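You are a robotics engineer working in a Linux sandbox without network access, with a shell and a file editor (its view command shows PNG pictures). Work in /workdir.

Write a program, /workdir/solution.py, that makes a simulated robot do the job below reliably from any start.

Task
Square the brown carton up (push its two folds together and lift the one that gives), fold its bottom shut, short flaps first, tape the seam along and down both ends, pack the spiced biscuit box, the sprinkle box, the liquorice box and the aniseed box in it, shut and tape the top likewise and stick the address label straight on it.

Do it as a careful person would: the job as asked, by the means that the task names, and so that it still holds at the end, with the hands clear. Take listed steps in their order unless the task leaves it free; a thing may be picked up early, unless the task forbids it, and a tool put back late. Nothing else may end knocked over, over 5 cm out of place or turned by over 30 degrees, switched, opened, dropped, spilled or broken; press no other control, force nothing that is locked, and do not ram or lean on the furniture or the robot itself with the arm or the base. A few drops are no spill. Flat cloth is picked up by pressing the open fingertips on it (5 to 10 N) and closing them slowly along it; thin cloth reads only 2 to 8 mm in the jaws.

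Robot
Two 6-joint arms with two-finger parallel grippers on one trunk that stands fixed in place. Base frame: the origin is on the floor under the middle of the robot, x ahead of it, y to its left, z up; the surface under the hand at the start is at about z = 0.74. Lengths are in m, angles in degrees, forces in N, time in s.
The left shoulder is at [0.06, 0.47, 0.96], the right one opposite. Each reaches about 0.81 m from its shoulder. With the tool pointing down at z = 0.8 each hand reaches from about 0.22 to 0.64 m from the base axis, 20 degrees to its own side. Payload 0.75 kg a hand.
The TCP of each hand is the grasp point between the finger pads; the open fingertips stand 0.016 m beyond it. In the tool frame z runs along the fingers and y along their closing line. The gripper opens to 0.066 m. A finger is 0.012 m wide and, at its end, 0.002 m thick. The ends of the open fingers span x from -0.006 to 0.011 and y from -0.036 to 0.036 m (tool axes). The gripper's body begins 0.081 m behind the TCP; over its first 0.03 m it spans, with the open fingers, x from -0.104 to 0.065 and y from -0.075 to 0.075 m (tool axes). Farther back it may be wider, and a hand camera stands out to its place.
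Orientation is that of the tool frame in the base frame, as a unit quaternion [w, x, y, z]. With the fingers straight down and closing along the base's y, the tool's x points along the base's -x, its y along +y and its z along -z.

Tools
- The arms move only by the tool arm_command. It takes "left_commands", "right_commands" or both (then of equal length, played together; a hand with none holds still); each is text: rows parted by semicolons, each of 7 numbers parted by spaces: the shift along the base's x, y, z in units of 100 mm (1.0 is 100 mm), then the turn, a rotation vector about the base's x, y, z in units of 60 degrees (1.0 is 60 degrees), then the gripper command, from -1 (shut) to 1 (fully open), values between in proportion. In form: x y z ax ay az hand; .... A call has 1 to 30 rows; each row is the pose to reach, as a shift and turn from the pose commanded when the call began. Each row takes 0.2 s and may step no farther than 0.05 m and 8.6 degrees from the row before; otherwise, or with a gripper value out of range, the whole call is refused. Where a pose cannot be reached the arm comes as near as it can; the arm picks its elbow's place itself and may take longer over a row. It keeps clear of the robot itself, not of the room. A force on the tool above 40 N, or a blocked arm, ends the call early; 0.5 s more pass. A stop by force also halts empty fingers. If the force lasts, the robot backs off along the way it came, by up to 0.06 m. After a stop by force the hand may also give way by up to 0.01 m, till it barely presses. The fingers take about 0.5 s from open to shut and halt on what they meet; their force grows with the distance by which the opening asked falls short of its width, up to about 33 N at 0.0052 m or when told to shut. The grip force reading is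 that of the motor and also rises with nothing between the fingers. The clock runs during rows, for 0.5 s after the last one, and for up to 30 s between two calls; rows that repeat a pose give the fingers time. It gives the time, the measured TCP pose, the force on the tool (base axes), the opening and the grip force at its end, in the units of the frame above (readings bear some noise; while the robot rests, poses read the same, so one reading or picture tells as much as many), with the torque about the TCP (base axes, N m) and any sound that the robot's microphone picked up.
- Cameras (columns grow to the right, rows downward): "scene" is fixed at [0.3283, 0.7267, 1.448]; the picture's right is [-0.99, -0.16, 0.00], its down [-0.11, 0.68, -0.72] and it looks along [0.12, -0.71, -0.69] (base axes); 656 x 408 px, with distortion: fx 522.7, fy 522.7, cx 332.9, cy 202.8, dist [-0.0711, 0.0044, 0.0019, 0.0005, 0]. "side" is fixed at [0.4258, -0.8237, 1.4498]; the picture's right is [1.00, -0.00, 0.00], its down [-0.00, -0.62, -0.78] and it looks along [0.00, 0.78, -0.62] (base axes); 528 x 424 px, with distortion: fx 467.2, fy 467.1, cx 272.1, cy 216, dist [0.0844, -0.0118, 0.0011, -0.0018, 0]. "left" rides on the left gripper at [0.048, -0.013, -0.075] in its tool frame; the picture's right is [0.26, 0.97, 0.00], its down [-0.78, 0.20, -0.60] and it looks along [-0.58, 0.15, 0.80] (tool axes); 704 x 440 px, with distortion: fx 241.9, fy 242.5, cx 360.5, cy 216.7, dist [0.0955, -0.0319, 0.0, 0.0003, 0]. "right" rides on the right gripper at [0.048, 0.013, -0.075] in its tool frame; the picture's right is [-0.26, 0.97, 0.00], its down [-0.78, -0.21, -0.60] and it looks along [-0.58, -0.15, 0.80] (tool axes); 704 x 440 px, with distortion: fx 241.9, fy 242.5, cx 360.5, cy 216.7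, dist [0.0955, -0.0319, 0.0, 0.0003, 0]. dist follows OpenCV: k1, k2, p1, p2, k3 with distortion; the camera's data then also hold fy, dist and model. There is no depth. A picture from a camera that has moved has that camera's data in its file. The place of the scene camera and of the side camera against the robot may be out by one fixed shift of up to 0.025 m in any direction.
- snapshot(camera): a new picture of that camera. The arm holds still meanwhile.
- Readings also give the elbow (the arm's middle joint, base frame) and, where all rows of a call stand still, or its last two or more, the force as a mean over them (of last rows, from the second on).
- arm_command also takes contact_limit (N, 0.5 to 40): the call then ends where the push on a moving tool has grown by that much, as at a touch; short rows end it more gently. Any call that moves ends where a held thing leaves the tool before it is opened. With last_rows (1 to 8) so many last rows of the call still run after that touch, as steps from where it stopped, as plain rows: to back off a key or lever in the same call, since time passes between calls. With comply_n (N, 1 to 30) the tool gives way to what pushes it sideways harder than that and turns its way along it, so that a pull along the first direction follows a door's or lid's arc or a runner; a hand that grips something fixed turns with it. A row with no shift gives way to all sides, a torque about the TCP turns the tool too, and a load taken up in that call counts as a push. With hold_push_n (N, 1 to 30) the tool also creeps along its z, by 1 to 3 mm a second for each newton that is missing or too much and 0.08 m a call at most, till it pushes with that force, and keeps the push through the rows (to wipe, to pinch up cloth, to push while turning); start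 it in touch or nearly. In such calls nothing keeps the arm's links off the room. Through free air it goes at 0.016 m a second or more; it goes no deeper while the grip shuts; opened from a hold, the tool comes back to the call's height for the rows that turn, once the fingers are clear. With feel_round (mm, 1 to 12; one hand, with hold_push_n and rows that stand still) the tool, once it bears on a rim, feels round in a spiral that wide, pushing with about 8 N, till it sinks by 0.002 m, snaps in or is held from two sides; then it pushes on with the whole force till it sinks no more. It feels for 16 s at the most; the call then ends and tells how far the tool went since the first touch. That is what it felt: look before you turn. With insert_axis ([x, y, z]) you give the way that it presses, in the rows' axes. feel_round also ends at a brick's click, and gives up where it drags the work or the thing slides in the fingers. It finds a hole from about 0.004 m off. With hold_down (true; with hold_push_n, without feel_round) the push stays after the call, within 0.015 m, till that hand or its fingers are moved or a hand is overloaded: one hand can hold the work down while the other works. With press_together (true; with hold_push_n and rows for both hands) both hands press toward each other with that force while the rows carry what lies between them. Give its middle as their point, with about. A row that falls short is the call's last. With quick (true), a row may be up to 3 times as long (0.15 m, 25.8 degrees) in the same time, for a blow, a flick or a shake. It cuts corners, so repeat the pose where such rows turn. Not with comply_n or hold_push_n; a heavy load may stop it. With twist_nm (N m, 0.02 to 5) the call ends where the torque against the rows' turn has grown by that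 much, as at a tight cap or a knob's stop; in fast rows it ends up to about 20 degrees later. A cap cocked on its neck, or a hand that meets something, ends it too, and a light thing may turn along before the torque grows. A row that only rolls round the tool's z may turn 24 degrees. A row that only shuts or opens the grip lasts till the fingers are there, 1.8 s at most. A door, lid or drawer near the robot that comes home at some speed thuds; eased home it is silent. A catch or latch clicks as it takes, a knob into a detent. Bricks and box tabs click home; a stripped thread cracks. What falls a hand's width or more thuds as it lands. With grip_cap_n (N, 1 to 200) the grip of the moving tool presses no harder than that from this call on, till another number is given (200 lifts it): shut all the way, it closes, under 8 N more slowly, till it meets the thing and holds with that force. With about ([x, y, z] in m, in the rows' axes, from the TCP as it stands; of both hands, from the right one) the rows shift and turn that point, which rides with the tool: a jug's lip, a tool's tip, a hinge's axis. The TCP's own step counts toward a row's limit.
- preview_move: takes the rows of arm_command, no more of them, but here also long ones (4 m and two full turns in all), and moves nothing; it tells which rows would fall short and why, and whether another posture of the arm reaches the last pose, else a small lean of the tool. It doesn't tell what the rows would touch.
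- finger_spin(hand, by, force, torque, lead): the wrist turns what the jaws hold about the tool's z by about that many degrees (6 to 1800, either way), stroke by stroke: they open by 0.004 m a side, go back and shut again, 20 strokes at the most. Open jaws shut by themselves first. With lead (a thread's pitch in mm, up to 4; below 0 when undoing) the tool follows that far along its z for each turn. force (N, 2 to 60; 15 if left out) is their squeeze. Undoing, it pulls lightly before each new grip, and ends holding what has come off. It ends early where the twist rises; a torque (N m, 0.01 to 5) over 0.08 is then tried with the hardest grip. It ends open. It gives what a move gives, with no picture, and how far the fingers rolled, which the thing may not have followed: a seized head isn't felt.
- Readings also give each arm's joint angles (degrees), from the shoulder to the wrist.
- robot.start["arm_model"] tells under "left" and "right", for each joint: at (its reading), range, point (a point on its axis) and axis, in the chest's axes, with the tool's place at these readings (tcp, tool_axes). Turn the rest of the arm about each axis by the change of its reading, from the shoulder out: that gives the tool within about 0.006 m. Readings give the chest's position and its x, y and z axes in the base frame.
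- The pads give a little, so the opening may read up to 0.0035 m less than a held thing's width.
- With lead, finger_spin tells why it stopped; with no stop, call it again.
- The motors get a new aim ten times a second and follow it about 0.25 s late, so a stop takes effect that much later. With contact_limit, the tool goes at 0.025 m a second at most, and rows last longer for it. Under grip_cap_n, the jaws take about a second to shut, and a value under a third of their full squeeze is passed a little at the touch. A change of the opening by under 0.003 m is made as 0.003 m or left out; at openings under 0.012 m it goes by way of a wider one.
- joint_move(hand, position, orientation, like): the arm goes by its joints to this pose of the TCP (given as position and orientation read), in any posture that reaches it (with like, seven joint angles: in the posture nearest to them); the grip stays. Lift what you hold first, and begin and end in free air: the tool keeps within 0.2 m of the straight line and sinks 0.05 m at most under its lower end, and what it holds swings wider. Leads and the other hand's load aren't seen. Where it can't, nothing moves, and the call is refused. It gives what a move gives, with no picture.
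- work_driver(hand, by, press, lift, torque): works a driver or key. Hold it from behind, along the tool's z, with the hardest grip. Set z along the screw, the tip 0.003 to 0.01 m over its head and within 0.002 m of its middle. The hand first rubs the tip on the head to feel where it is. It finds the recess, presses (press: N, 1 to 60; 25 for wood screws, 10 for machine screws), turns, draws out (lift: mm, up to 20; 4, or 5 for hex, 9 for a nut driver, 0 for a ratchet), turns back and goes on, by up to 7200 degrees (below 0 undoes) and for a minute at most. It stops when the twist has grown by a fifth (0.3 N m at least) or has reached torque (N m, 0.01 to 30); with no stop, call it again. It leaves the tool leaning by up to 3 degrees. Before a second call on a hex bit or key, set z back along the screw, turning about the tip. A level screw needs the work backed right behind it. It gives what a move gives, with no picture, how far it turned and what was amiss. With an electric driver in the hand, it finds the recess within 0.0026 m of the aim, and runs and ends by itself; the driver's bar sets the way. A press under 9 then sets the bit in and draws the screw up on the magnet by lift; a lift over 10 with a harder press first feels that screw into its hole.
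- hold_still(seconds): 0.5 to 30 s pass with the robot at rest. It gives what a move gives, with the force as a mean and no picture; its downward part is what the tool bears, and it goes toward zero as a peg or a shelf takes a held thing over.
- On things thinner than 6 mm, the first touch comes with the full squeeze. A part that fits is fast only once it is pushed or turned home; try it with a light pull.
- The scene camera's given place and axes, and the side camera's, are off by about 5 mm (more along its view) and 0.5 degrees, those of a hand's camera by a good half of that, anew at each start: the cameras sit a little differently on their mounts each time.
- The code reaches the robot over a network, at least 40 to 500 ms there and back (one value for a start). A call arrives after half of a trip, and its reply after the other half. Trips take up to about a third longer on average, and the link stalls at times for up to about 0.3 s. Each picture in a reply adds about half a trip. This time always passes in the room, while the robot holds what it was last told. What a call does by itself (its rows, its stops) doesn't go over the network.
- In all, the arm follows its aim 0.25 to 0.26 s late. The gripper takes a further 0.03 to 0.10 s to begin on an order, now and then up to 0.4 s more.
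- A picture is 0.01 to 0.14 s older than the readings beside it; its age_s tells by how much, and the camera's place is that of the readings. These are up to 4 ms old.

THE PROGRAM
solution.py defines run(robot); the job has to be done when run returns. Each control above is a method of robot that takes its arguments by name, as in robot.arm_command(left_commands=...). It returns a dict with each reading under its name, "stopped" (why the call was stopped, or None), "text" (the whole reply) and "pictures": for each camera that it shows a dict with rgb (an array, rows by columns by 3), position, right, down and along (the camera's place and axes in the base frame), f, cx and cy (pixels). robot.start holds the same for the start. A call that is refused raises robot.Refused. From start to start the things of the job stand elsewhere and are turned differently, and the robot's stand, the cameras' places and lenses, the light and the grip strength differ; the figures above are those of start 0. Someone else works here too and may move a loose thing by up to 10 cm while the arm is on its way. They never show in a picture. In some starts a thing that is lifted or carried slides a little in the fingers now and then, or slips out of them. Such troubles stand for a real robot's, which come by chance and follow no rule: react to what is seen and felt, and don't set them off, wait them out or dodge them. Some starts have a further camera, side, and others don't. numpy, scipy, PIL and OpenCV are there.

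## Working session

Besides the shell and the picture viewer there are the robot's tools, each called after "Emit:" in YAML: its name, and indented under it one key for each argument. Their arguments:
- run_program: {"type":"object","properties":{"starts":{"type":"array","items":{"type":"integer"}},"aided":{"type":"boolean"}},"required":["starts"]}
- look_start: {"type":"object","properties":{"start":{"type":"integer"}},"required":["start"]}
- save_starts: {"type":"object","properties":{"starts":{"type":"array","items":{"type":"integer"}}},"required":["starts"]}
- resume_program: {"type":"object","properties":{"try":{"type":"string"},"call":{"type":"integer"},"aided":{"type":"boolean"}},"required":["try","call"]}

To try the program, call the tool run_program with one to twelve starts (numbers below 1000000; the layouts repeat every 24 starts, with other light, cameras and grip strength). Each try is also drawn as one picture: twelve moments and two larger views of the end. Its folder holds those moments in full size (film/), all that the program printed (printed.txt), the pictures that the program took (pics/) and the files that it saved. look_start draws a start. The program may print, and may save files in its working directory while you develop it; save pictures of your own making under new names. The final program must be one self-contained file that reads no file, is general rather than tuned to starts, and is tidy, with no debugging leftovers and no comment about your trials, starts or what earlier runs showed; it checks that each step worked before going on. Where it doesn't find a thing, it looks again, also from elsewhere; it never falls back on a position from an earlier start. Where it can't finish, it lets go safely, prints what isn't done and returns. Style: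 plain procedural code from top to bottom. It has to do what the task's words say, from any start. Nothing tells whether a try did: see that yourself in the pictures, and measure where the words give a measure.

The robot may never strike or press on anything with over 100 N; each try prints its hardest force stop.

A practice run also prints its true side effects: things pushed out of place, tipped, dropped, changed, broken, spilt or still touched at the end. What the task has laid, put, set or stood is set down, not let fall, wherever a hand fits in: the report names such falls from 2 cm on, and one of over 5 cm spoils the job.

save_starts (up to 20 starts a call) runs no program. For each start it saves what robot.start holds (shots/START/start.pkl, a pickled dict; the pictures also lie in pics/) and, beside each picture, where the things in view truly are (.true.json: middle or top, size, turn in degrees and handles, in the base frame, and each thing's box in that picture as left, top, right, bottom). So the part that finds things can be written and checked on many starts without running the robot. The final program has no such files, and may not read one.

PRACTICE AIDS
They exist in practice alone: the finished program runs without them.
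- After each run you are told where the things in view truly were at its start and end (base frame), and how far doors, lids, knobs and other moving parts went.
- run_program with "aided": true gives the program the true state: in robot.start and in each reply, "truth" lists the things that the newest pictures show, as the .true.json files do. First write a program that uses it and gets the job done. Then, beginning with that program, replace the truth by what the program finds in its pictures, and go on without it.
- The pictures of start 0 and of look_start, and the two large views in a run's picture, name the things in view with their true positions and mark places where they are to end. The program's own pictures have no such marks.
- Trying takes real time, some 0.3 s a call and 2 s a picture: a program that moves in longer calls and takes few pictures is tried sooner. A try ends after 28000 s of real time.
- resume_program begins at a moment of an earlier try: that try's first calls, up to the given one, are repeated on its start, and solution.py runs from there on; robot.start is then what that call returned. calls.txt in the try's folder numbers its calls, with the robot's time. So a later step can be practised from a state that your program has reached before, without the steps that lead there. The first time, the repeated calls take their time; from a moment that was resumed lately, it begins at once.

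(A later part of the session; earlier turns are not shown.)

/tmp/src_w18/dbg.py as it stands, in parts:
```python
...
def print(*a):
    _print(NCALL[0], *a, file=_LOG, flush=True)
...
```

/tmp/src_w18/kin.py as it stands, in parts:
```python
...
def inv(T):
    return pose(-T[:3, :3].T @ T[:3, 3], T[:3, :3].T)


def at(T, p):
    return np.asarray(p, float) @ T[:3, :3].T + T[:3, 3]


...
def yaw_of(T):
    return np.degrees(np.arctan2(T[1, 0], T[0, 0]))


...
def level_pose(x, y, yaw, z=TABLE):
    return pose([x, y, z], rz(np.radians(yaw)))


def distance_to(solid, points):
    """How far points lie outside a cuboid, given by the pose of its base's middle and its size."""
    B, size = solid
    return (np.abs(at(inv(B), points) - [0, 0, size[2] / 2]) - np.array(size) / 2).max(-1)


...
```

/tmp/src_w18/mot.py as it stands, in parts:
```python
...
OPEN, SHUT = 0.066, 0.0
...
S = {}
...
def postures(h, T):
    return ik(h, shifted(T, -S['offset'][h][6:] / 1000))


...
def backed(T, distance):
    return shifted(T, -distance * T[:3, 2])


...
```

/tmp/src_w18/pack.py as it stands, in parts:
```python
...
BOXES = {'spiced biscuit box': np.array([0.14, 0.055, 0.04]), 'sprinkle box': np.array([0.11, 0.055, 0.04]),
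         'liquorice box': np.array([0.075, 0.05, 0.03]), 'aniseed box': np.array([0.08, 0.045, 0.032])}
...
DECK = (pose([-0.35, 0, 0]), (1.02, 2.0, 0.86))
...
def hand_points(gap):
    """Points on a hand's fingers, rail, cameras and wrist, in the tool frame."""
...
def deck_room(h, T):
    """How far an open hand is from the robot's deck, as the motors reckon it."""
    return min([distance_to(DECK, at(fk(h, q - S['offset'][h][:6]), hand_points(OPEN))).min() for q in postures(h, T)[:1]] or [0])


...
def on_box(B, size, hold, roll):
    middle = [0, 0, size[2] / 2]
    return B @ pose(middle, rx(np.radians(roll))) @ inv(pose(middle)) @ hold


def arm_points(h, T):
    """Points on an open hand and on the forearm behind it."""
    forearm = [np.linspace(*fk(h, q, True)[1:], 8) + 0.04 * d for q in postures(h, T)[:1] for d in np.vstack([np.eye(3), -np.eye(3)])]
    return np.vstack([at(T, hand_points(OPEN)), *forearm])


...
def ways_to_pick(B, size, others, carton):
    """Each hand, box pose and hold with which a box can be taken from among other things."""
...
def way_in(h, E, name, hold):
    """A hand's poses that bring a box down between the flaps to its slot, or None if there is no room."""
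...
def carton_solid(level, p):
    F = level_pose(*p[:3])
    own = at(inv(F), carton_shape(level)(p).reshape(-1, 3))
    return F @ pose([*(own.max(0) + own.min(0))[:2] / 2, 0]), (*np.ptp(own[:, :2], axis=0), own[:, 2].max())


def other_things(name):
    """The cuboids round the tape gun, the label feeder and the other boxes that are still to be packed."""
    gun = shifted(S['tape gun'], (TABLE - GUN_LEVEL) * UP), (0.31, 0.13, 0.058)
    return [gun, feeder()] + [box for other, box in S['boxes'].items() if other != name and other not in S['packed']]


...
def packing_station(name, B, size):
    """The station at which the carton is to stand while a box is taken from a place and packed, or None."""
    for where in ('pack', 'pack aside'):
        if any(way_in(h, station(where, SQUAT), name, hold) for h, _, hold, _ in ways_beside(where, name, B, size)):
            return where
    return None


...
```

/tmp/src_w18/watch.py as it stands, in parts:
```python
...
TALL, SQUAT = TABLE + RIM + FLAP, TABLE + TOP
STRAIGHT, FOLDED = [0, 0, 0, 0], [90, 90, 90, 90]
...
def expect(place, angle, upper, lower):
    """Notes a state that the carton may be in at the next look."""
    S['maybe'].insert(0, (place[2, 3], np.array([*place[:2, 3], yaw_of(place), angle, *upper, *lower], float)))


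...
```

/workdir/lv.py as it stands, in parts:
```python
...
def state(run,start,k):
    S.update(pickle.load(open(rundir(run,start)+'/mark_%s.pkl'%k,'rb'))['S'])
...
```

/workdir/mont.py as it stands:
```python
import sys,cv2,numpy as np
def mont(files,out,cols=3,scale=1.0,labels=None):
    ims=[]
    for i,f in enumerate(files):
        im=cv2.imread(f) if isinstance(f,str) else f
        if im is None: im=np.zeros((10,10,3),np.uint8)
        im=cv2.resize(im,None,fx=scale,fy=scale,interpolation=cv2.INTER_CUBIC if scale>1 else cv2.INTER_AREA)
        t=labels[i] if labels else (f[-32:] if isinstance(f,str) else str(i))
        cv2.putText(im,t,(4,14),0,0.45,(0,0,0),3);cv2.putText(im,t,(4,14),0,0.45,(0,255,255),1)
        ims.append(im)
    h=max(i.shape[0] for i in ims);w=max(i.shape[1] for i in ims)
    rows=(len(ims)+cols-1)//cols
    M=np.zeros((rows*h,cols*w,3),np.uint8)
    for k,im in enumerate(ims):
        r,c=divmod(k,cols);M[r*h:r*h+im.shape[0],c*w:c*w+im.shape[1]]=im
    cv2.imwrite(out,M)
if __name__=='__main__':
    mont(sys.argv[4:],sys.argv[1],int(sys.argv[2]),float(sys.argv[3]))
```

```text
truly, parts that move: brown carton back bottom flap turns from 90 (shut) to 0 (open) degrees: 0 at the start, -15 to 90.3 on the way, 90 at the end; brown carton front bottom flap turns from 90 (shut) to 0 (open) degrees: 0 at the start, -3.2 to 90.3 on the way, 90 at the end; brown carton back wall turns from 90 (shut) to 0 (open) degrees: 178 at the start, 45 to 178 on the way, 91.2 at the end; brown carton left bottom flap turns from 90 (shut) to 0 (open) degrees: 0 at the start, -0.8 to 97.1 on the way, 89.7 at the end; brown carton left wall turns from 90 (shut) to 0 (open) degrees: 2 at the start, 2 to 135 on the way, 88.8 at the end; brown carton back top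 flap turns from 90 (shut) to 0 (open) degrees: 0 at the start, -9.8 to 90.3 on the way, 90.2 at the end; brown carton left top flap turns from 90 (shut) to 0 (open) degrees: 0 at the start, -0.1 to 99.2 on the way, 89.9 at the end; brown carton front top flap turns from 90 (shut) to 0 (open) degrees: 0 at the start, -3.6 to 90.3 on the way, 90.2 at the end
Trouble: a move was cut short: stopped in row 5 (left hand): the held thing left the tool; the commanded pose is now the measured one
Trouble: the spiced biscuit box is not where it was
Trouble: a move was cut short: stopped in row 10 (left hand): the force on the tool passed its limit at 40 N (the readings are from after the stop); the commanded pose is now the measured one
Trouble: a move was cut short: stopped in row 6 (left hand): the held thing left the tool; the commanded pose is now the measured one

start 1011: the program ran to its end; ended at 1327 s after 715 calls; force stops 0; side effects: none; picture: runs/142_start1011/film.png
truly, at the start (base frame, m): brown carton middle [0.4, -0.06, 0.742], turned -88.0 degrees; spiced biscuit box middle [0.321, 0.332, 0.76], turned 136.0 degrees; brown carton inside top [0.355, -0.062, 0.828], turned -88.0 degrees; sprinkle box middle [0.588, 0.235, 0.76], turned -176.0 degrees; liquorice box middle [0.504, 0.333, 0.755], turned 80.0 degrees; aniseed box middle [0.418, 0.187, 0.756], turned 37.0 degrees; address label middle [0.663, -0.327, 0.815], turned -79.0 degrees; brown carton back wall middle [0.406, -0.23, 0.752], turned to 178.0 degrees (shut 90.0, open 0.0); brown carton back bottom flap middle [0.312, -0.234, 0.752], turned to 0.0 degrees (shut 90.0, open 0.0); brown carton left wall middle [0.398, -0.025, 0.749], turned to 2.0 degrees (shut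 90.0, open 0.0); brown carton back top flap middle [0.5, -0.226, 0.752], turned to 0.0 degrees (shut 90.0, open 0.0); brown carton front bottom flap middle [0.306, -0.064, 0.742], turned to 0.0 degrees (shut 90.0, open 0.0); brown carton left bottom flap middle [0.308, -0.029, 0.749], turned to 0.0 degrees (shut 90.0, open 0.0); brown carton front top flap middle [0.493, -0.057, 0.742], turned to 0.0 degrees (shut 90.0, open 0.0); brown carton left top flap middle [0.488, -0.022, 0.749], turned to 0.0 degrees (shut 90.0, open 0.0); blue tape gun middle [0.414, -0.456, 0.769], turned 4.0 degrees
truly, at the end (base frame, m): brown carton middle [0.459, -0.026, 0.792], turned -68.0 degrees; address label middle [0.338, -0.078, 0.845], turned 23.0 degrees; brown carton right top flap middle [0.408, -0.134, 0.837], turned to 92.7 degrees (shut 90.0, open 0.0); brown carton right wall middle [0.425, -0.173, 0.792], turned to 88.9 degrees (shut 90.0, open 0.0); brown carton back top flap middle [0.339, -0.078, 0.843], turned to 90.2 degrees (shut 90.0, open 0.0); brown carton back wall middle [0.3, -0.095, 0.792], turned to 91.1 degrees (shut 90.0, open 0.0); blue tape gun middle [0.412, -0.456, 0.769], turned 4.0 degrees; brown carton front top flap middle [0.419, -0.042, 0.843], turned to 90.2 degrees (shut 90.0, open 0.0); brown carton left wall middle [0.333, 0.052, 0.792], turned to 88.9 degrees (shut 90.0, open 0.0); brown carton left top flap middle [0.35, 0.013, 0.839], turned to 89.9 degrees (shut 90.0, open 0.0); label feeder middle [0.689, -0.322, 0.777], turned -79.0 degrees
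truly, parts that move: brown carton back wall turns from 90 (shut) to 0 (open) degrees: 178 at the start, 45 to 178 on the way, 91.1 at the end; brown carton back bottom flap turns from 90 (shut) to 0 (open) degrees: 0 at the start, -14.8 to 90.3 on the way, 90 at the end; brown carton left wall turns from 90 (shut) to 0 (open) degrees: 2 at the start, 2 to 135 on the way, 88.9 at the end; brown carton back top flap turns from 90 (shut) to 0 (open) degrees: 0 at the start, -8.9 to 90.3 on the way, 90.2 at the end; brown carton front bottom flap turns from 90 (shut) to 0 (open) degrees: 0 at the start, -3.1 to 90.3 on the way, 90 at the end; brown carton left bottom flap turns from 90 (shut) to 0 (open) degrees: 0 at the start, -0.1 to 96.7 on the way, 89.7 at the end; brown carton front top flap turns from 90 (shut) to 0 (open) degrees: 0 at the start, -3.9 to 90.3 on the way, 90.2 at the end; brown carton left top flap turns from 90 (shut) to 0 (open) degrees: 0 at the start, 0 to 102.5 on the way, 89.9 at the end

start 1012: the program ran to its end; ended at 1322 s after 707 calls; force stops 0; side effects: none; picture: runs/142_start1012/film.png
truly, at the start (base frame, m): brown carton middle [0.35, 0.015, 0.742], turned -66.0 degrees; spiced biscuit box middle [0.279, 0.335, 0.76], turned 45.0 degrees; brown carton inside top [0.309, -0.003, 0.828], turned -66.0 degrees; sprinkle box middle [0.412, 0.25, 0.76], turned 66.0 degrees; liquorice box middle [0.548, 0.125, 0.755], turned 92.0 degrees; aniseed box middle [0.567, 0.337, 0.756], turned -142.0 degrees; address label middle [0.588, -0.298, 0.815], turned -98.0 degrees; brown carton left top flap middle [0.419, 0.083, 0.749], turned to 0.0 degrees (shut 90.0, open 0.0); brown carton front bottom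 flap middle [0.264, -0.023, 0.742], turned to 0.0 degrees (shut 90.0, open 0.0); brown carton left bottom flap middle [0.254, 0.011, 0.749], turned to 0.0 degrees (shut 90.0, open 0.0); brown carton left wall middle [0.336, 0.047, 0.749], turned to 2.0 degrees (shut 90.0, open 0.0); brown carton back bottom flap middle [0.332, -0.178, 0.752], turned to 0.0 degrees (shut 90.0, open 0.0); brown carton front top flap middle [0.436, 0.052, 0.742], turned to 0.0 degrees (shut 90.0, open 0.0); brown carton back wall middle [0.418, -0.141, 0.752], turned to 178.0 degrees (shut 90.0, open 0.0); brown carton right bottom flap middle [0.35, -0.209, 0.745], turned to -0.0 degrees (shut 90.0, open 0.0); brown carton right wall middle [0.432, -0.173, 0.745], turned to 2.0 degrees (shut 90.0, open 0.0)
truly, at the end (base frame, m): brown carton middle [0.458, -0.023, 0.792], turned -66.0 degrees; address label middle [0.339, -0.074, 0.845], turned 23.0 degrees; brown carton right top flap middle [0.411, -0.132, 0.837], turned to 92.3 degrees (shut 90.0, open 0.0); blue tape gun middle [0.365, -0.366, 0.769], turned -2.0 degrees; brown carton right wall middle [0.429, -0.171, 0.792], turned to 88.9 degrees (shut 90.0, open 0.0); brown carton back top flap middle [0.34, -0.079, 0.843], turned to 90.2 degrees (shut 90.0, open 0.0); brown carton back wall middle [0.301, -0.096, 0.792], turned to 91.1 degrees (shut 90.0, open 0.0); brown carton front top flap middle [0.418, -0.041, 0.843], turned to 90.2 degrees (shut 90.0, open 0.0); brown carton left wall middle [0.33, 0.052, 0.792], turned to 88.9 degrees (shut 90.0, open 0.0); brown carton left top flap middle [0.348, 0.012, 0.839], turned to 89.9 degrees (shut 90.0, open 0.0); label feeder middle [0.614, -0.301, 0.777], turned -98.0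 degrees
truly, parts that move: brown carton left top flap turns from 90 (shut) to 0 (open) degrees: 0 at the start, 0 to 97.5 on the way, 89.9 at the end; brown carton front bottom flap turns from 90 (shut) to 0 (open) degrees: 0 at the start, -2.9 to 90.3 on the way, 90 at the end; brown carton left bottom flap turns from 90 (shut) to 0 (open) degrees: 0 at the start, 0 to 100 on the way, 89.7 at the end; brown carton left wall turns from 90 (shut) to 0 (open) degrees: 2 at the start, 2 to 135 on the way, 88.9 at the end; brown carton back bottom flap turns from 90 (shut) to 0 (open) degrees: 0 at the start, -14.5 to 90.3 on the way, 90 at the end; brown carton front top flap turns from 90 (shut) to 0 (open) degrees: 0 at the start, -3.9 to 90.3 on the way, 90.2 at the end; brown carton back wall turns from 90 (shut) to 0 (open) degrees: 178 at the start, 45 to 178 on the way, 91.1 at the end; brown carton right bottom flap turns from 90 (shut) to 0 (open) degrees: -0 at the start, -0 to 144.5 on the way, 89.7 at the end

start 1013: the program ran to its end; ended at 1362 s after 813 calls; force stops 0; side effects: none; picture: runs/142_start1013/film.png
truly, at the start (base frame, m): brown carton middle [0.377, -0.022, 0.742], turned -82.0 degrees; spiced biscuit box middle [0.276, 0.294, 0.76], turned -112.0 degrees; brown carton inside top [0.332, -0.028, 0.828], turned -82.0 degrees; sprinkle box middle [0.422, 0.207, 0.76], turned 96.0 degrees; liquorice box middle [0.418, 0.416, 0.755], turned 61.0 degrees; aniseed box middle [0.536, 0.168, 0.756], turned 174.0 degrees; address label middle [0.596, -0.334, 0.815], turned -103.0 degrees; brown carton front bottom flap middle [0.284, -0.035, 0.742], turned to 0.0 degrees (shut 90.0, open 0.0); brown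 carton back bottom flap middle [0.308, -0.203, 0.752], turned to 0.0 degrees (shut 90.0, open 0.0); brown carton left bottom flap middle [0.283, 0.0, 0.749], turned to 0.0 degrees (shut 90.0, open 0.0); brown carton back wall middle [0.401, -0.19, 0.752], turned to 178.0 degrees (shut 90.0, open 0.0); brown carton left wall middle [0.372, 0.013, 0.749], turned to 2.0 degrees (shut 90.0, open 0.0); brown carton right bottom flap middle [0.317, -0.237, 0.745], turned to -0.0 degrees (shut 90.0, open 0.0); brown carton left top flap middle [0.461, 0.026, 0.749], turned to 0.0 degrees (shut 90.0, open 0.0); brown carton right wall middle [0.406, -0.225, 0.745], turned to 2.0 degrees (shut 90.0, open 0.0); brown carton front top flap middle [0.469, -0.008, 0.742], turned to 0.0 degrees (shut 90.0, open 0.0)
truly, at the end (base frame, m): brown carton middle [0.466, -0.026, 0.792], turned -67.0 degrees; address label middle [0.343, -0.072, 0.845], turned 23.0 degrees; brown carton right top flap middle [0.415, -0.133, 0.838], turned to 92.0 degrees (shut 90.0, open 0.0); brown carton right wall middle [0.433, -0.173, 0.792], turned to 88.8 degrees (shut 90.0, open 0.0); brown carton back top flap middle [0.346, -0.079, 0.843], turned to 90.2 degrees (shut 90.0, open 0.0); blue tape gun middle [0.371, -0.409, 0.769], turned -3.0 degrees; brown carton back wall middle [0.306, -0.095, 0.792], turned to 91.2 degrees (shut 90.0, open 0.0); brown carton front top flap middle [0.426, -0.042, 0.843], turned to 90.2 degrees (shut 90.0, open 0.0); brown carton left wall middle [0.339, 0.052, 0.792], turned to 88.8 degrees (shut 90.0, open 0.0); brown carton left top flap middle [0.356, 0.013, 0.839], turned to 89.9 degrees (shut 90.0, open 0.0); label feeder middle [0.621, -0.34, 0.777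], turned -103.0 degrees
truly, parts that move: brown carton front bottom flap turns from 90 (shut) to 0 (open) degrees: 0 at the start, -2.7 to 90.3 on the way, 90 at the end; brown carton back bottom flap turns from 90 (shut) to 0 (open) degrees: 0 at the start, -15.1 to 90.3 on the way, 90 at the end; brown carton left bottom flap turns from 90 (shut) to 0 (open) degrees: 0 at the start, 0 to 97.5 on the way, 89.7 at the end; brown carton back wall turns from 90 (shut) to 0 (open) degrees: 178 at the start, 45 to 178 on the way, 91.2 at the end; brown carton left wall turns from 90 (shut) to 0 (open) degrees: 2 at the start, 2 to 135 on the way, 88.8 at the end; brown carton right bottom flap turns from 90 (shut) to 0 (open) degrees: -0 at the start, -0.1 to 143.7 on the way, 89.7 at the end; brown carton left top flap turns from 90 (shut) to 0 (open) degrees: 0 at the start, 0 to 95.5 on the way, 89.9 at the end; brown carton right wall turns from 90 (shut) to 0 (open) degrees: 2 at the start, 2 to 90.5 on the way, 88.8 at the end
Trouble: the carton did not open
Trouble: the carton did not open

start 1014: the program ran to its end; ended at 1520 s after 896 calls; force stops 2, the hardest at 40 N; side effects: none; picture: runs/142_start1014/film.png
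truly, at the start (base frame, m): brown carton middle [0.322, 0.048, 0.742], turned -98.0 degrees; spiced biscuit box middle [0.506, 0.245, 0.76], turned -179.0 degrees; brown carton inside top [0.278, 0.055, 0.828], turned -98.0 degrees; sprinkle box middle [0.309, 0.271, 0.76], turned 72.0 degrees; liquorice box middle [0.542, 0.146, 0.755], turned 156.0 degrees; aniseed box middle [0.576, 0.389, 0.756], turned -8.0 degrees; address label middle [0.606, -0.348, 0.815], turned -110.0 degrees; brown carton back wall middle [0.297, -0.12, 0.752], turned to 178.0 degrees (shut 90.0, open 0.0); brown carton back bottom flap middle [0.204, -0.106, 0.752], turned to 0.0 degrees (shut 90.0, open 0.0); brown carton left wall middle [0.327, 0.083, 0.749], turned to 2.0 degrees (shut 90.0, open 0.0); brown carton right wall middle [0.292, -0.155, 0.745], turned to 2.0 degrees (shut 90.0, open 0.0); brown carton left top flap middle [0.416, 0.07, 0.749], turned to 0.0 degrees (shut 90.0, open 0.0); brown carton back top flap middle [0.39, -0.134, 0.752], turned to 0.0 degrees (shut 90.0, open 0.0); brown carton right top flap middle [0.381, -0.168, 0.745], turned to -0.0 degrees (shut 90.0, open 0.0); brown carton left bottom flap middle [0.238, 0.096, 0.749], turned to 0.0 degrees (shut 90.0, open 0.0); brown carton front bottom flap middle [0.229, 0.062, 0.742], turned to 0.0 degrees (shut 90.0, open 0.0)
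truly, at the end (base frame, m): brown carton middle [0.458, -0.023, 0.792], turned -66.0 degrees; address label middle [0.339, -0.08, 0.845], turned 24.0 degrees; brown carton right top flap middle [0.411, -0.132, 0.837], turned to 93.4 degrees (shut 90.0, open 0.0); brown carton right wall middle [0.429, -0.171, 0.792], turned to 88.9 degrees (shut 90.0, open 0.0); brown carton back top flap middle [0.34, -0.079, 0.843], turned to 90.2 degrees (shut 90.0, open 0.0); blue tape gun middle [0.375, -0.418, 0.769], turned 0.0 degrees; brown carton back wall middle [0.301, -0.096, 0.792], turned to 91.1 degrees (shut 90.0, open 0.0); brown carton front top flap middle [0.419, -0.04, 0.843], turned to 90.2 degrees (shut 90.0, open 0.0); brown carton left wall middle [0.33, 0.052, 0.792], turned to 88.9 degrees (shut 90.0, open 0.0); brown carton left top flap middle [0.348, 0.013, 0.839], turned to 90.0 degrees (shut 90.0, open 0.0); label feeder middle [0.631, -0.357, 0.777], turned -110.0 degrees
truly, parts that move: brown carton back wall turns from 90 (shut) to 0 (open) degrees: 178 at the start, 45 to 178 on the way, 91.1 at the end; brown carton back bottom flap turns from 90 (shut) to 0 (open) degrees: 0 at the start, -13.6 to 90.3 on the way, 90 at the end; brown carton left wall turns from 90 (shut) to 0 (open) degrees: 2 at the start, 2 to 135 on the way, 88.9 at the end; brown carton right wall turns from 90 (shut) to 0 (open) degrees: 2 at the start, 2 to 135 on the way, 88.9 at the end; brown carton left top flap turns from 90 (shut) to 0 (open) degrees: 0 at the start, 0 to 102.1 on the way, 90 at the end; brown carton back top flap turns from 90 (shut) to 0 (open) degrees: 0 at the start, -9.2 to 90.3 on the way, 90.2 at the end; brown carton right top flap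 turns from 90 (shut) to 0 (open) degrees: -0 at the start, -0 to 172 on the way, 93.4 at the end; brown carton left bottom flap turns from 90 (shut) to 0 (open) degrees: 0 at the start, -0.4 to 106.5 on the way, 89.7 at the end
Trouble: a move was cut short: stopped in row 8 (left hand): the force on the tool passed its limit at 40 N (the readings are from after the stop); the commanded pose is now the measured one
Trouble: a move was cut short: stopped in row 2 (left hand): the force on the tool passed its limit at 40 N (the readings are from after the stop); the commanded pose is now the measured one

start 1015: the program ran to its end; ended at 1575 s after 783 calls; force stops 0; side effects: none; picture: runs/142_start1015/film.png
truly, at the start (base frame, m): brown carton middle [0.496, -0.112, 0.742], turned -95.0 degrees; spiced biscuit box middle [0.43, 0.343, 0.76], turned -55.0 degrees; brown carton inside top [0.452, -0.108, 0.828], turned -95.0 degrees; sprinkle box middle [0.399, 0.182, 0.76], turned -74.0 degrees; liquorice box middle [0.64, 0.105, 0.755], turned -92.0 degrees; aniseed box middle [0.625, 0.239, 0.756], turned 71.0 degrees; address label middle [0.771, -0.378, 0.815], turned -94.0 degrees; brown carton front bottom flap middle [0.403, -0.104, 0.742], turned to 0.0 degrees (shut 90.0, open 0.0); brown carton left bottom flap middle [0.409, -0.069, 0.749], turned to 0.0 degrees (shut 90.0, open 0.0); brown carton back bottom flap middle [0.388, -0.273, 0.752], turned to 0.0 degrees (shut 90.0, open 0.0); brown carton right bottom flap middle [0.389, -0.308, 0.745], turned to -0.0 degrees (shut 90.0, open 0.0); brown carton left wall middle [0.499, -0.077, 0.749], turned to 2.0 degrees (shut 90.0, open 0.0); brown carton back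 wall middle [0.482, -0.281, 0.752], turned to 178.0 degrees (shut 90.0, open 0.0); brown carton right wall middle [0.479, -0.316, 0.745], turned to 2.0 degrees (shut 90.0, open 0.0); brown carton left top flap middle [0.589, -0.084, 0.749], turned to 0.0 degrees (shut 90.0, open 0.0); brown carton front top flap middle [0.59, -0.12, 0.742], turned to 0.0 degrees (shut 90.0, open 0.0)
truly, at the end (base frame, m): brown carton middle [0.519, -0.024, 0.792], turned -68.0 degrees; address label middle [0.398, -0.073, 0.845], turned 23.0 degrees; brown carton right top flap middle [0.468, -0.131, 0.836], turned to 93.8 degrees (shut 90.0, open 0.0); brown carton back top flap middle [0.4, -0.076, 0.843], turned to 90.2 degrees (shut 90.0, open 0.0); brown carton right wall middle [0.485, -0.171, 0.792], turned to 88.9 degrees (shut 90.0, open 0.0); brown carton back wall middle [0.36, -0.092, 0.792], turned to 91.1 degrees (shut 90.0, open 0.0); brown carton left wall middle [0.393, 0.055, 0.792], turned to 88.9 degrees (shut 90.0, open 0.0); brown carton front top flap middle [0.479, -0.04, 0.843], turned to 90.2 degrees (shut 90.0, open 0.0); brown carton left top flap middle [0.41, 0.015, 0.839], turned to 89.9 degrees (shut 90.0, open 0.0); blue tape gun middle [0.541, -0.516, 0.769], turned -12.0 degrees
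truly, parts that move: brown carton front bottom flap turns from 90 (shut) to 0 (open) degrees: 0 at the start, -2.9 to 90.3 on the way, 90 at the end; brown carton left bottom flap turns from 90 (shut) to 0 (open) degrees: 0 at the start, 0 to 100.5 on the way, 89.7 at the end; brown carton back bottom flap turns from 90 (shut) to 0 (open) degrees: 0 at the start, -14 to 90.3 on the way, 90 at the end; brown carton right bottom flap turns from 90 (shut) to 0 (open) degrees: -0 at the start, -0 to 143.8 on the way, 89.7 at the end; brown carton left wall turns from 90 (shut) to 0 (open) degrees: 2 at the start, 2 to 135 on the way, 88.9 at the end; brown carton back wall turns from 90 (shut) to 0 (open) degrees: 178 at the start, 45 to 178 on the way, 91.1 at the end; brown carton right wall turns from 90 (shut) to 0 (open) degrees: 2 at the start, 2 to 135 on the way, 88.9 at the end; brown carton left top flap turns from 90 (shut) to 0 (open) degrees: 0 at the start, 0 to 98.2 on the way, 89.9 at the end
Trouble: the left hand does not hold what it should
Trouble: the sprinkle box is not where it was

start 1016: the program ran to its end; ended at 551 s after 377 calls; force stops 1, the hardest at 48 N; side effects: none; picture: runs/142_start1016/film.png
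truly, at the start (base frame, m): brown carton middle [0.391, -0.021, 0.742], turned -101.0 degrees; spiced biscuit box middle [0.254, 0.337, 0.76], turned 173.0 degrees; brown carton inside top [0.348, -0.013, 0.828], turned -101.0 degrees; sprinkle box middle [0.4, 0.193, 0.76], turned 94.0 degrees; liquorice box middle [0.532, 0.165, 0.755], turned 99.0 degrees; aniseed box middle [0.564, 0.299, 0.756], turned 118.0 degrees; address label middle [0.581, -0.33, 0.815], turned -74.0 degrees; blue tape gun middle [0.358, -0.486, 0.769], turned -3.0 degrees; label feeder middle [0.606, -0.323, 0.777], turned -74.0 degrees; brown carton left bottom flap middle [0.31, 0.031, 0.749], turned to 0.0 degrees (shut 90.0, open 0.0); brown carton left wall middle [0.398, 0.013, 0.749], turned to 2.0 degrees (shut 90.0, open 0.0); brown carton right top flap middle [0.44, -0.24, 0.745], turned to -0.0 degrees (shut 90.0, open 0.0); brown carton back top flap middle [0.451, -0.206, 0.752], turned to 0.0 degrees (shut 90.0, open 0.0); brown carton front bottom flap middle [0.299, -0.003, 0.742], turned to 0.0 degrees (shut 90.0, open 0.0); brown carton left top flap middle [0.486, -0.004, 0.749], turned to 0.0 degrees (shut 90.0, open 0.0); brown carton back wall middle [0.359, -0.188, 0.752], turned to 178.0 degrees (shut 90.0, open 0.0)
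truly, at the end (base frame, m): brown carton middle [0.309, -0.124, 0.876], turned -52.0 degrees; spiced biscuit box middle [0.254, 0.337, 0.76], turned 173.0 degrees; sprinkle box middle [0.421, 0.323, 0.76], turned 97.0 degrees; liquorice box middle [0.358, 0.44, 0.755], turned -155.0 degrees; aniseed box middle [0.564, 0.299, 0.756], turned 118.0 degrees; address label middle [0.581, -0.33, 0.815], turned -74.0 degrees; brown carton front bottom flap middle [0.305, -0.127, 0.97], turned to -6.7 degrees (shut 90.0, open 0.0); brown carton right bottom flap middle [0.463, -0.183, 0.962], turned to 25.6 degrees (shut 90.0, open 0.0); brown carton right wall middle [0.467, -0.201, 0.876], turned to 64.2 degrees (shut 90.0, open 0.0); brown carton back bottom flap middle [0.486, -0.079, 0.969], turned to -13.8 degrees (shut 90.0, open 0.0); brown carton left bottom flap middle [0.32, -0.016, 0.966], turned to 10.1 degrees (shut 90.0, open 0.0); brown carton right top flap middle [0.467, -0.202, 0.787], turned to -1.3 degrees (shut 90.0, open 0.0); brown carton back wall middle [0.478, -0.085, 0.876], turned to 115.8 degrees (shut 90.0, open 0.0); brown carton front top flap middle [0.309, -0.124, 0.783], turned to 0.2 degrees (shut 90.0, open 0.0); blue tape gun middle [0.358, -0.486, 0.769], turned -3.0 degrees; brown carton left wall middle [0.319, -0.008, 0.876], turned to 64.2 degrees (shut 90.0, open 0.0)
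truly, parts that move: brown carton left bottom flap turns from 90 (shut) to 0 (open) degrees: 0 at the start, -0.9 to 23.1 on the way, 10.1 at the end; brown carton left wall turns from 90 (shut) to 0 (open) degrees: 2 at the start, 2 to 135 on the way, 64.2 at the end; brown carton right top flap turns from 90 (shut) to 0 (open) degrees: -0 at the start, -1.3 to -0 on the way, -1.3 at the end; brown carton back top flap turns from 90 (shut) to 0 (open) degrees: 0 at the start, 0 to 13 on the way, 0.7 at the end; brown carton front bottom flap turns from 90 (shut) to 0 (open) degrees: 0 at the start, -13.6 to 3.9 on the way, -6.7 at the end; brown carton left top flap turns from 90 (shut) to 0 (open) degrees: 0 at the start, 0 to 0 on the way, 0 at the end; brown carton back wall turns from 90 (shut) to 0 (open) degrees: 178 at the start, 45 to 178 on the way, 115.8 at the end; brown carton back bottom flap turns from 90 (shut) to 0 (open) degrees: 0 at the start, -31.4 to 0.3 on the way, -13.8 at the end
Trouble: a move was cut short: stopped in row 11 (right hand): the arm was blocked; the commanded pose is now the measured one
Trouble: a move was cut short: stopped in row 10 (right hand): the force on the tool passed its limit at 48 N (the readings are from after the stop); the commanded pose is now the measured one
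Not done: fold the bottom shut
Not done: tape the bottom
Not done: turn the carton over
Not done: pack the spiced biscuit box
Not done: pack the sprinkle box
Not done: pack the liquorice box
Not done: pack the aniseed box
Not done: fold the top shut
Not done: tape the top
Not done: put the tape gun back
Not done: stick the label on

start 1017: the program ran to its end; ended at 1290 s after 732 calls; force stops 0; side effects: none; picture: runs/142_start1017/film.png
truly, at the start (base frame, m): brown carton middle [0.4, 0.085, 0.742], turned -90.0 degrees; spiced biscuit box middle [0.409, 0.431, 0.76], turned -92.0 degrees; brown carton inside top [0.355, 0.085, 0.828], turned -90.0 degrees; sprinkle box middle [0.404, 0.282, 0.76], turned 164.0 degrees; liquorice box middle [0.595, 0.325, 0.755], turned 17.0 degrees; aniseed box middle [0.593, -0.02, 0.756], turned 51.0 degrees; address label middle [0.615, -0.27, 0.815], turned -90.0 degrees; brown carton left bottom flap middle [0.31, 0.12, 0.749], turned to 0.0 degrees (shut 90.0, open 0.0); brown carton left wall middle [0.4, 0.12, 0.749], turned to 2.0 degrees (shut 90.0, open 0.0); brown carton front bottom flap middle [0.306, 0.085, 0.742], turned to 0.0 degrees (shut 90.0, open 0.0); brown carton left top flap middle [0.49, 0.12, 0.749], turned to 0.0 degrees (shut 90.0, open 0.0); blue tape gun middle [0.409, -0.343, 0.769], turned -10.0 degrees; brown carton front top flap middle [0.494, 0.085, 0.742], turned to 0.0 degrees (shut 90.0, open 0.0); brown carton back bottom flap middle [0.306, -0.085, 0.752], turned to 0.0 degrees (shut 90.0, open 0.0); brown carton back wall middle [0.4, -0.085, 0.752], turned to 178.0 degrees (shut 90.0, open 0.0)
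truly, at the end (base frame, m): brown carton middle [0.463, -0.024, 0.792], turned -67.0 degrees; address label middle [0.347, -0.074, 0.845], turned 23.0 degrees; brown carton right top flap middle [0.414, -0.132, 0.837], turned to 92.2 degrees (shut 90.0, open 0.0); brown carton right wall middle [0.431, -0.172, 0.792], turned to 88.9 degrees (shut 90.0, open 0.0); blue tape gun middle [0.413, -0.357, 0.769], turned -10.0 degrees; brown carton back top flap middle [0.344, -0.078, 0.843], turned to 90.2 degrees (shut 90.0, open 0.0); brown carton back wall middle [0.304, -0.095, 0.792], turned to 91.1 degrees (shut 90.0, open 0.0); brown carton front top flap middle [0.423, -0.041, 0.843], turned to 90.2 degrees (shut 90.0, open 0.0); brown carton left wall middle [0.336, 0.053, 0.792], turned to 88.9 degrees (shut 90.0, open 0.0); brown carton left top flap middle [0.354, 0.013, 0.839], turned to 89.9 degrees (shut 90.0, open 0.0); label feeder middle [0.641, -0.27, 0.777], turned -90.0 degrees
truly, parts that move: brown carton left bottom flap turns from 90 (shut) to 0 (open) degrees: 0 at the start, 0 to 98.4 on the way, 89.7 at the end; brown carton left wall turns from 90 (shut) to 0 (open) degrees: 2 at the start, 2 to 135 on the way, 88.9 at the end; brown carton front bottom flap turns from 90 (shut) to 0 (open) degrees: 0 at the start, -2.9 to 90.3 on the way, 90 at the end; brown carton left top flap turns from 90 (shut) to 0 (open) degrees: 0 at the start, 0 to 97.8 on the way, 89.9 at the end; brown carton front top flap turns from 90 (shut) to 0 (open) degrees: 0 at the start, -3.6 to 90.3 on the way, 90.2 at the end; brown carton back bottom flap turns from 90 (shut) to 0 (open) degrees: 0 at the start, -15.6 to 90.3 on the way, 90 at the end; brown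 carton back wall turns from 90 (shut) to 0 (open) degrees: 178 at the start, 45 to 178 on the way, 91.1 at the end; brown carton right wall turns from 90 (shut) to 0 (open) degrees: 2 at the start, 2 to 135 on the way, 88.9 at the end

start 1018: the program ran to its end; ended at 1265 s after 740 calls; force stops 1, the hardest at 46 N; side effects: none; picture: runs/142_start1018/film.png
truly, at the start (base frame, m): brown carton middle [0.4, 0.085, 0.742], turned -90.0 degrees; spiced biscuit box middle [0.282, 0.305, 0.76], turned -71.0 degrees; brown carton inside top [0.355, 0.085, 0.828], turned -90.0 degrees; sprinkle box middle [0.386, 0.375, 0.76], turned -77.0 degrees; liquorice box middle [0.621, 0.199, 0.755], turned -86.0 degrees; aniseed box middle [0.569, 0.295, 0.756], turned 80.0 degrees; address label middle [0.615, -0.27, 0.815], turned -90.0 degrees; brown carton back bottom flap middle [0.306, -0.085, 0.752], turned to 0.0 degrees (shut 90.0, open 0.0); brown carton front bottom flap middle [0.306, 0.085, 0.742], turned to 0.0 degrees (shut 90.0, open 0.0); brown carton left bottom flap middle [0.31, 0.12, 0.749], turned to 0.0 degrees (shut 90.0, open 0.0); brown carton right bottom flap middle [0.31, -0.12, 0.745], turned to -0.0 degrees (shut 90.0, open 0.0); brown carton back wall middle [0.4, -0.085, 0.752], turned to 178.0 degrees (shut 90.0, open 0.0); brown carton left wall middle [0.4, 0.12, 0.749], turned to 2.0 degrees (shut 90.0, open 0.0); brown carton right wall middle [0.4, -0.12, 0.745], turned to 2.0 degrees (shut 90.0, open 0.0); brown carton left top flap middle [0.49, 0.12, 0.749], turned to 0.0 degrees (shut 90.0, open 0.0); brown carton back top flap middle [0.494, -0.085, 0.752], turned to 0.0 degrees (shut 90.0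, open 0.0)
truly, at the end (base frame, m): brown carton middle [0.465, -0.021, 0.792], turned -68.0 degrees; address label middle [0.344, -0.071, 0.845], turned 22.0 degrees; brown carton right top flap middle [0.414, -0.128, 0.838], turned to 92.0 degrees (shut 90.0, open 0.0); brown carton right wall middle [0.431, -0.168, 0.792], turned to 88.9 degrees (shut 90.0, open 0.0); blue tape gun middle [0.415, -0.367, 0.769], turned -12.0 degrees; brown carton back top flap middle [0.345, -0.073, 0.843], turned to 90.2 degrees (shut 90.0, open 0.0); brown carton back wall middle [0.305, -0.089, 0.792], turned to 91.1 degrees (shut 90.0, open 0.0); brown carton front top flap middle [0.425, -0.037, 0.843], turned to 90.2 degrees (shut 90.0, open 0.0); brown carton left wall middle [0.339, 0.058, 0.792], turned to 88.9 degrees (shut 90.0, open 0.0); brown carton left top flap middle [0.356, 0.018, 0.839], turned to 89.9 degrees (shut 90.0, open 0.0); label feeder middle [0.641, -0.27, 0.777], turned -90.0 degrees
truly, parts that move: brown carton back bottom flap turns from 90 (shut) to 0 (open) degrees: 0 at the start, -13 to 90.3 on the way, 90 at the end; brown carton front bottom flap turns from 90 (shut) to 0 (open) degrees: 0 at the start, -3.5 to 90.3 on the way, 90.1 at the end; brown carton left bottom flap turns from 90 (shut) to 0 (open) degrees: 0 at the start, -0.3 to 101.2 on the way, 89.7 at the end; brown carton right bottom flap turns from 90 (shut) to 0 (open) degrees: -0 at the start, -0 to 163.5 on the way, 89.7 at the end; brown carton back wall turns from 90 (shut) to 0 (open) degrees: 178 at the start, 45.1 to 178 on the way, 91.1 at the end; brown carton left wall turns from 90 (shut) to 0 (open) degrees: 2 at the start, 2 to 134.9 on the way, 88.9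 at the end; brown carton right wall turns from 90 (shut) to 0 (open) degrees: 2 at the start, 2 to 134.9 on the way, 88.9 at the end; brown carton left top flap turns from 90 (shut) to 0 (open) degrees: 0 at the start, 0 to 97.8 on the way, 89.9 at the end
Trouble: a move was cut short: stopped in row 3 (left hand): the arm was blocked; the commanded pose is now the measured one

start 1019: the program ran to its end; ended at 1406 s after 702 calls; force stops 0; side effects: none; picture: runs/142_start1019/film.png
truly, at the start (base frame, m): brown carton middle [0.362, 0.106, 0.742], turned -81.0 degrees; spiced biscuit box middle [0.388, 0.316, 0.76], turned 8.0 degrees; brown carton inside top [0.318, 0.099, 0.828], turned -81.0 degrees; sprinkle box middle [0.542, 0.435, 0.76], turned -15.0 degrees; liquorice box middle [0.653, 0.115, 0.755], turned -112.0 degrees; aniseed box middle [0.574, 0.249, 0.756], turned 3.0 degrees; address label middle [0.676, -0.27, 0.815], turned -86.0 degrees; brown carton back bottom flap middle [0.296, -0.077, 0.752], turned to 0.0 degrees (shut 90.0, open 0.0); brown carton back wall middle [0.389, -0.062, 0.752], turned to 178.0 degrees (shut 90.0, open 0.0); brown carton front bottom flap middle [0.269, 0.091, 0.742], turned to 0.0 degrees (shut 90.0, open 0.0); brown carton left bottom flap middle [0.267, 0.126, 0.749], turned to 0.0 degrees (shut 90.0, open 0.0); brown carton left wall middle [0.356, 0.14, 0.749], turned to 2.0 degrees (shut 90.0, open 0.0); brown carton back top flap middle [0.482, -0.047, 0.752], turned to 0.0 degrees (shut 90.0, open 0.0); brown carton front top flap middle [0.454, 0.121, 0.742], turned to 0.0 degrees (shut 90.0, open 0.0); brown carton left top flap middle [0.445, 0.155, 0.749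], turned to 0.0 degrees (shut 90.0, open 0.0); blue tape gun middle [0.444, -0.3, 0.769], turned -10.0 degrees
truly, at the end (base frame, m): brown carton middle [0.47, 0.018, 0.792], turned -66.0 degrees; address label middle [0.353, -0.037, 0.845], turned 24.0 degrees; blue tape gun middle [0.443, -0.3, 0.769], turned -9.0 degrees; brown carton right top flap middle [0.423, -0.091, 0.837], turned to 92.5 degrees (shut 90.0, open 0.0); brown carton right wall middle [0.441, -0.13, 0.792], turned to 89.0 degrees (shut 90.0, open 0.0); brown carton left top flap middle [0.36, 0.054, 0.839], turned to 89.9 degrees (shut 90.0, open 0.0); brown carton left wall middle [0.342, 0.093, 0.792], turned to 89.0 degrees (shut 90.0, open 0.0); brown carton back top flap middle [0.352, -0.037, 0.843], turned to 90.2 degrees (shut 90.0, open 0.0); brown carton back wall middle [0.313, -0.055, 0.792], turned to 91.0 degrees (shut 90.0, open 0.0); brown carton front top flap middle [0.431, 0.001, 0.843], turned to 90.2 degrees (shut 90.0, open 0.0)
truly, parts that move: brown carton back bottom flap turns from 90 (shut) to 0 (open) degrees: 0 at the start, -12.1 to 90.3 on the way, 90 at the end; brown carton back wall turns from 90 (shut) to 0 (open) degrees: 178 at the start, 45 to 178 on the way, 91 at the end; brown carton front bottom flap turns from 90 (shut) to 0 (open) degrees: 0 at the start, -2.9 to 90.3 on the way, 90 at the end; brown carton left bottom flap turns from 90 (shut) to 0 (open) degrees: 0 at the start, 0 to 102.1 on the way, 89.7 at the end; brown carton left wall turns from 90 (shut) to 0 (open) degrees: 2 at the start, 2 to 135 on the way, 89 at the end; brown carton back top flap turns from 90 (shut) to 0 (open) degrees: 0 at the start, -9.4 to 90.3 on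 the way, 90.2 at the end; brown carton front top flap turns from 90 (shut) to 0 (open) degrees: 0 at the start, -3.1 to 90.3 on the way, 90.2 at the end; brown carton left top flap turns from 90 (shut) to 0 (open) degrees: 0 at the start, 0 to 99.9 on the way, 89.9 at the end
```

```bash
cd /workdir && cp solution.py /tmp/final_142.py && ls runs/142_start1008 && tail -30 runs/142_start1016/calls.txt | cut -c1-100
```

```text
calls.txt
film
film.png
pics
printed.txt
solution.py
348 513.4 s snapshot
349 513.5 s snapshot
350 513.6 s snapshot
351 520.2 s arm_command
352 520.2 s snapshot
353 520.3 s snapshot
354 520.4 s snapshot
355 520.5 s snapshot
356 522.1 s arm_command
357 524.3 s arm_command
358 525.6 s arm_command
359 529.3 s arm_command
360 529.4 s snapshot
361 529.5 s snapshot
362 529.5 s snapshot
363 529.6 s snapshot
364 536.0 s arm_command
365 536.0 s snapshot
366 536.1 s snapshot
367 536.2 s snapshot
368 536.3 s snapshot
369 537.9 s arm_command
370 540.1 s arm_command
371 541.4 s arm_command
372 542.6 s arm_command
373 543.8 s arm_command
374 544.9 s arm_command
375 546.1 s arm_command
376 549.5 s arm_command
377 550.9 s arm_command
```

View /workdir/runs/142_start1008/film.png

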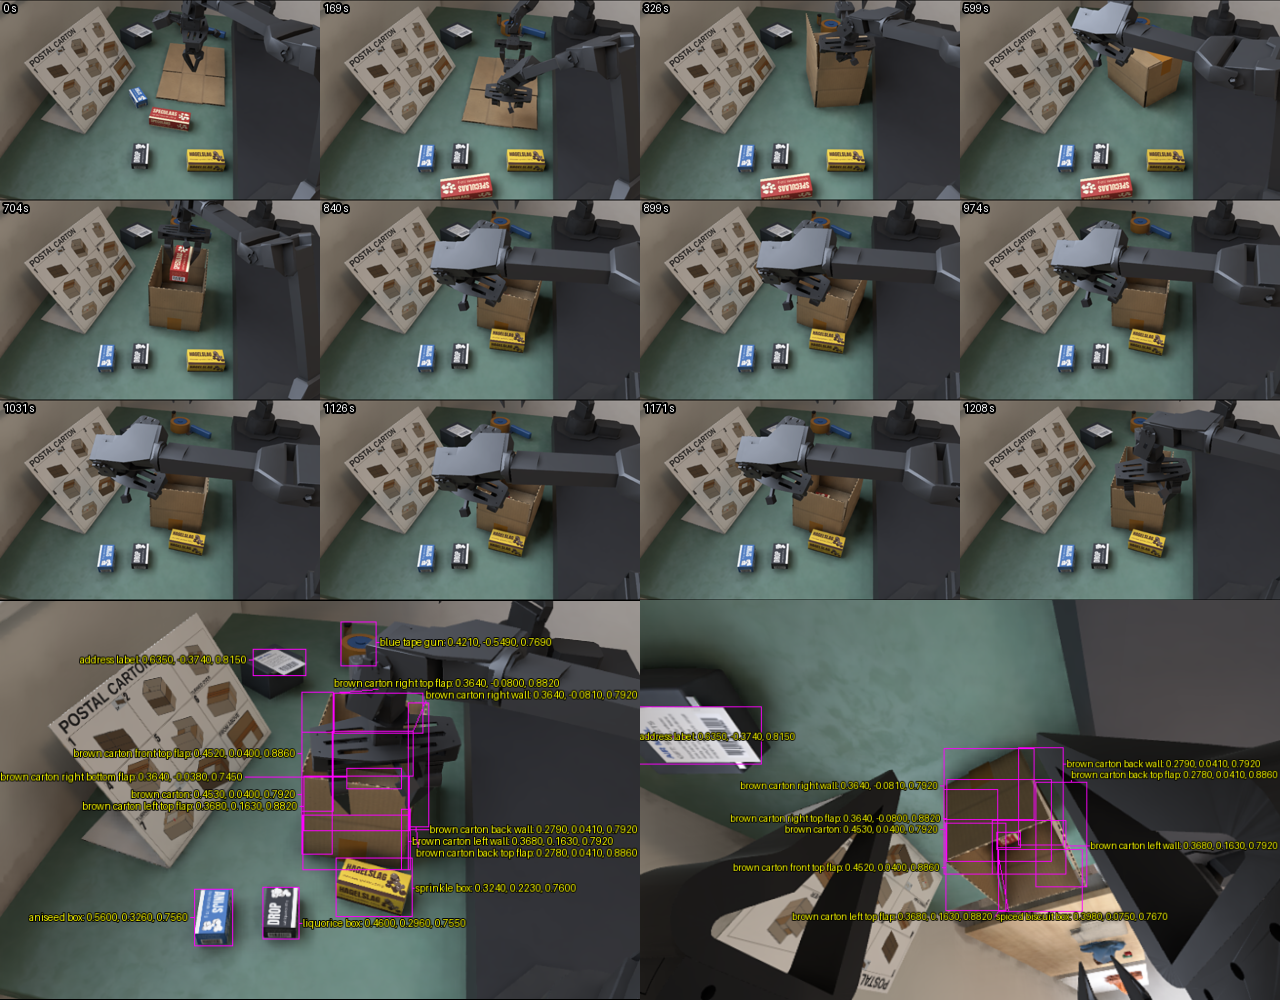

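View /workdir/runs/142_start1016/film.png

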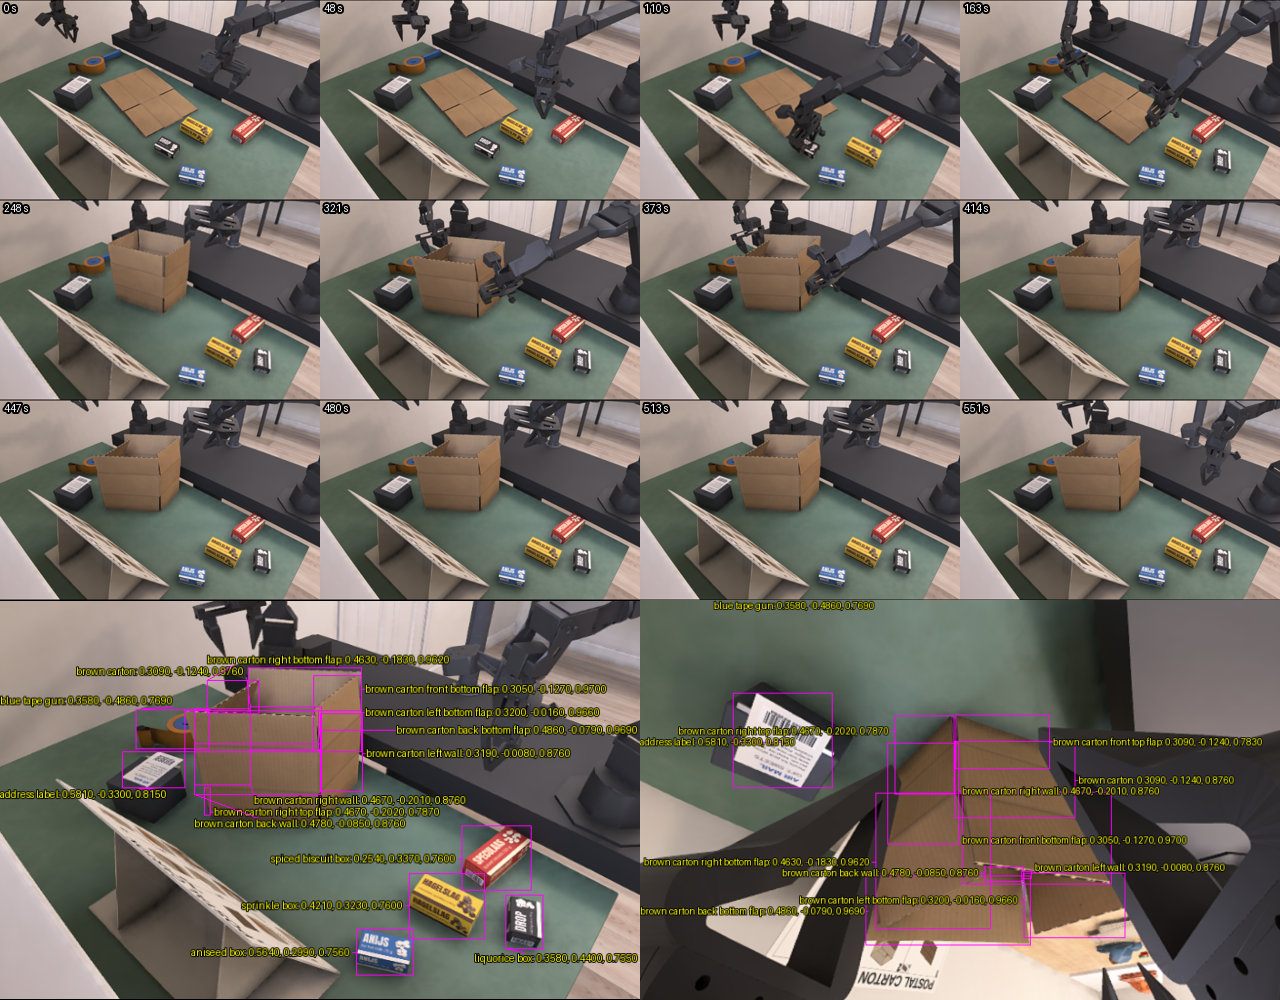

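```bash
cd /workdir && cat > /tmp/t9.py <<'E'
import sys,time,re; sys.path.insert(0,'/workdir')
from lv import *
state(134,48,11)
name='sprinkle box'
S['boxes'][name]=level_pose(0.324,0.223,172),BOXES[name]
S['boxes']['liquorice box']=level_pose(0.46,0.296,-80),BOXES['liquorice box']
S['boxes']['aniseed box']=level_pose(0.56,0.326,103),BOXES['aniseed box']
E=level_pose(0.366,0.041,-1,SQUAT);S['maybe']=[];expect(E,0,STRAIGHT,FOLDED)
B,size=S['boxes'][name]
print(S['packed'],packing_station(name,B,size))
k=0
for h,F,hold,roll in ways_to_pick(B,size,other_things(name),carton_solid(*S['maybe'][0])):
    w=way_in(h,E,name,hold);T=on_box(F,size,hold,roll)
    print(h,yaw_of(F),roll,T[:3,2],T[:3,0],w is not None,postures(h,T)[0].round())
    k+=1
    if w is not None:
        for A in (backed(T,0.09),backed(T,0.045),T):
            P=arm_points(h,A);d=distance_to(carton_solid(*S['maybe'][0]),P);print(d.min(),P[d.argmin()],at(inv(A),P[d.argmin()]))
            P=at(A,hand_points(OPEN));print('deck',distance_to(DECK,P).min(),deck_room(h,A))
        break
    if k>14: break
E
python3 /tmp/t9.py; awk '$1>=455 && $1<=530' runs/142_start1008/calls.txt | grep -v snapshot | cut -c1-60 | paste - - -; ls runs/142_start1008/film
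```

```text
['spiced biscuit box'] None
455 788.2 s arm_command	456 791.2 s arm_command	461 797.6 s arm_command
463 802.5 s arm_command	468 811.3 s arm_command	469 812.5 s arm_command
470 813.7 s arm_command	471 814.9 s arm_command	472 816.1 s arm_command
473 819.3 s arm_command	474 820.7 s arm_command	475 824.1 s arm_command
480 834.4 s arm_command	482 839.1 s arm_command	487 847.1 s arm_command
488 848.0 s arm_command	489 848.8 s arm_command	494 851.1 s arm_command
495 853.3 s arm_command	496 854.8 s arm_command	497 859.7 s arm_command
502 870.6 s arm_command	503 871.8 s arm_command	504 873.0 s arm_command
505 874.5 s arm_command	506 875.9 s arm_command	507 878.9 s arm_command
508 880.4 s arm_command	509 883.7 s arm_command	514 893.5 s arm_command
516 898.0 s arm_command	521 906.3 s arm_command	522 907.1 s arm_command
523 907.9 s arm_command	528 910.3 s arm_command	529 912.5 s arm_command
530 913.9 s arm_command		
00_0s.png
01_169s.png
02_326s.png
03_599s.png
04_704s.png
05_840s.png
06_899s.png
07_974s.png
08_1031s.png
09_1126s.png
10_1171s.png
11_1208s.png
```

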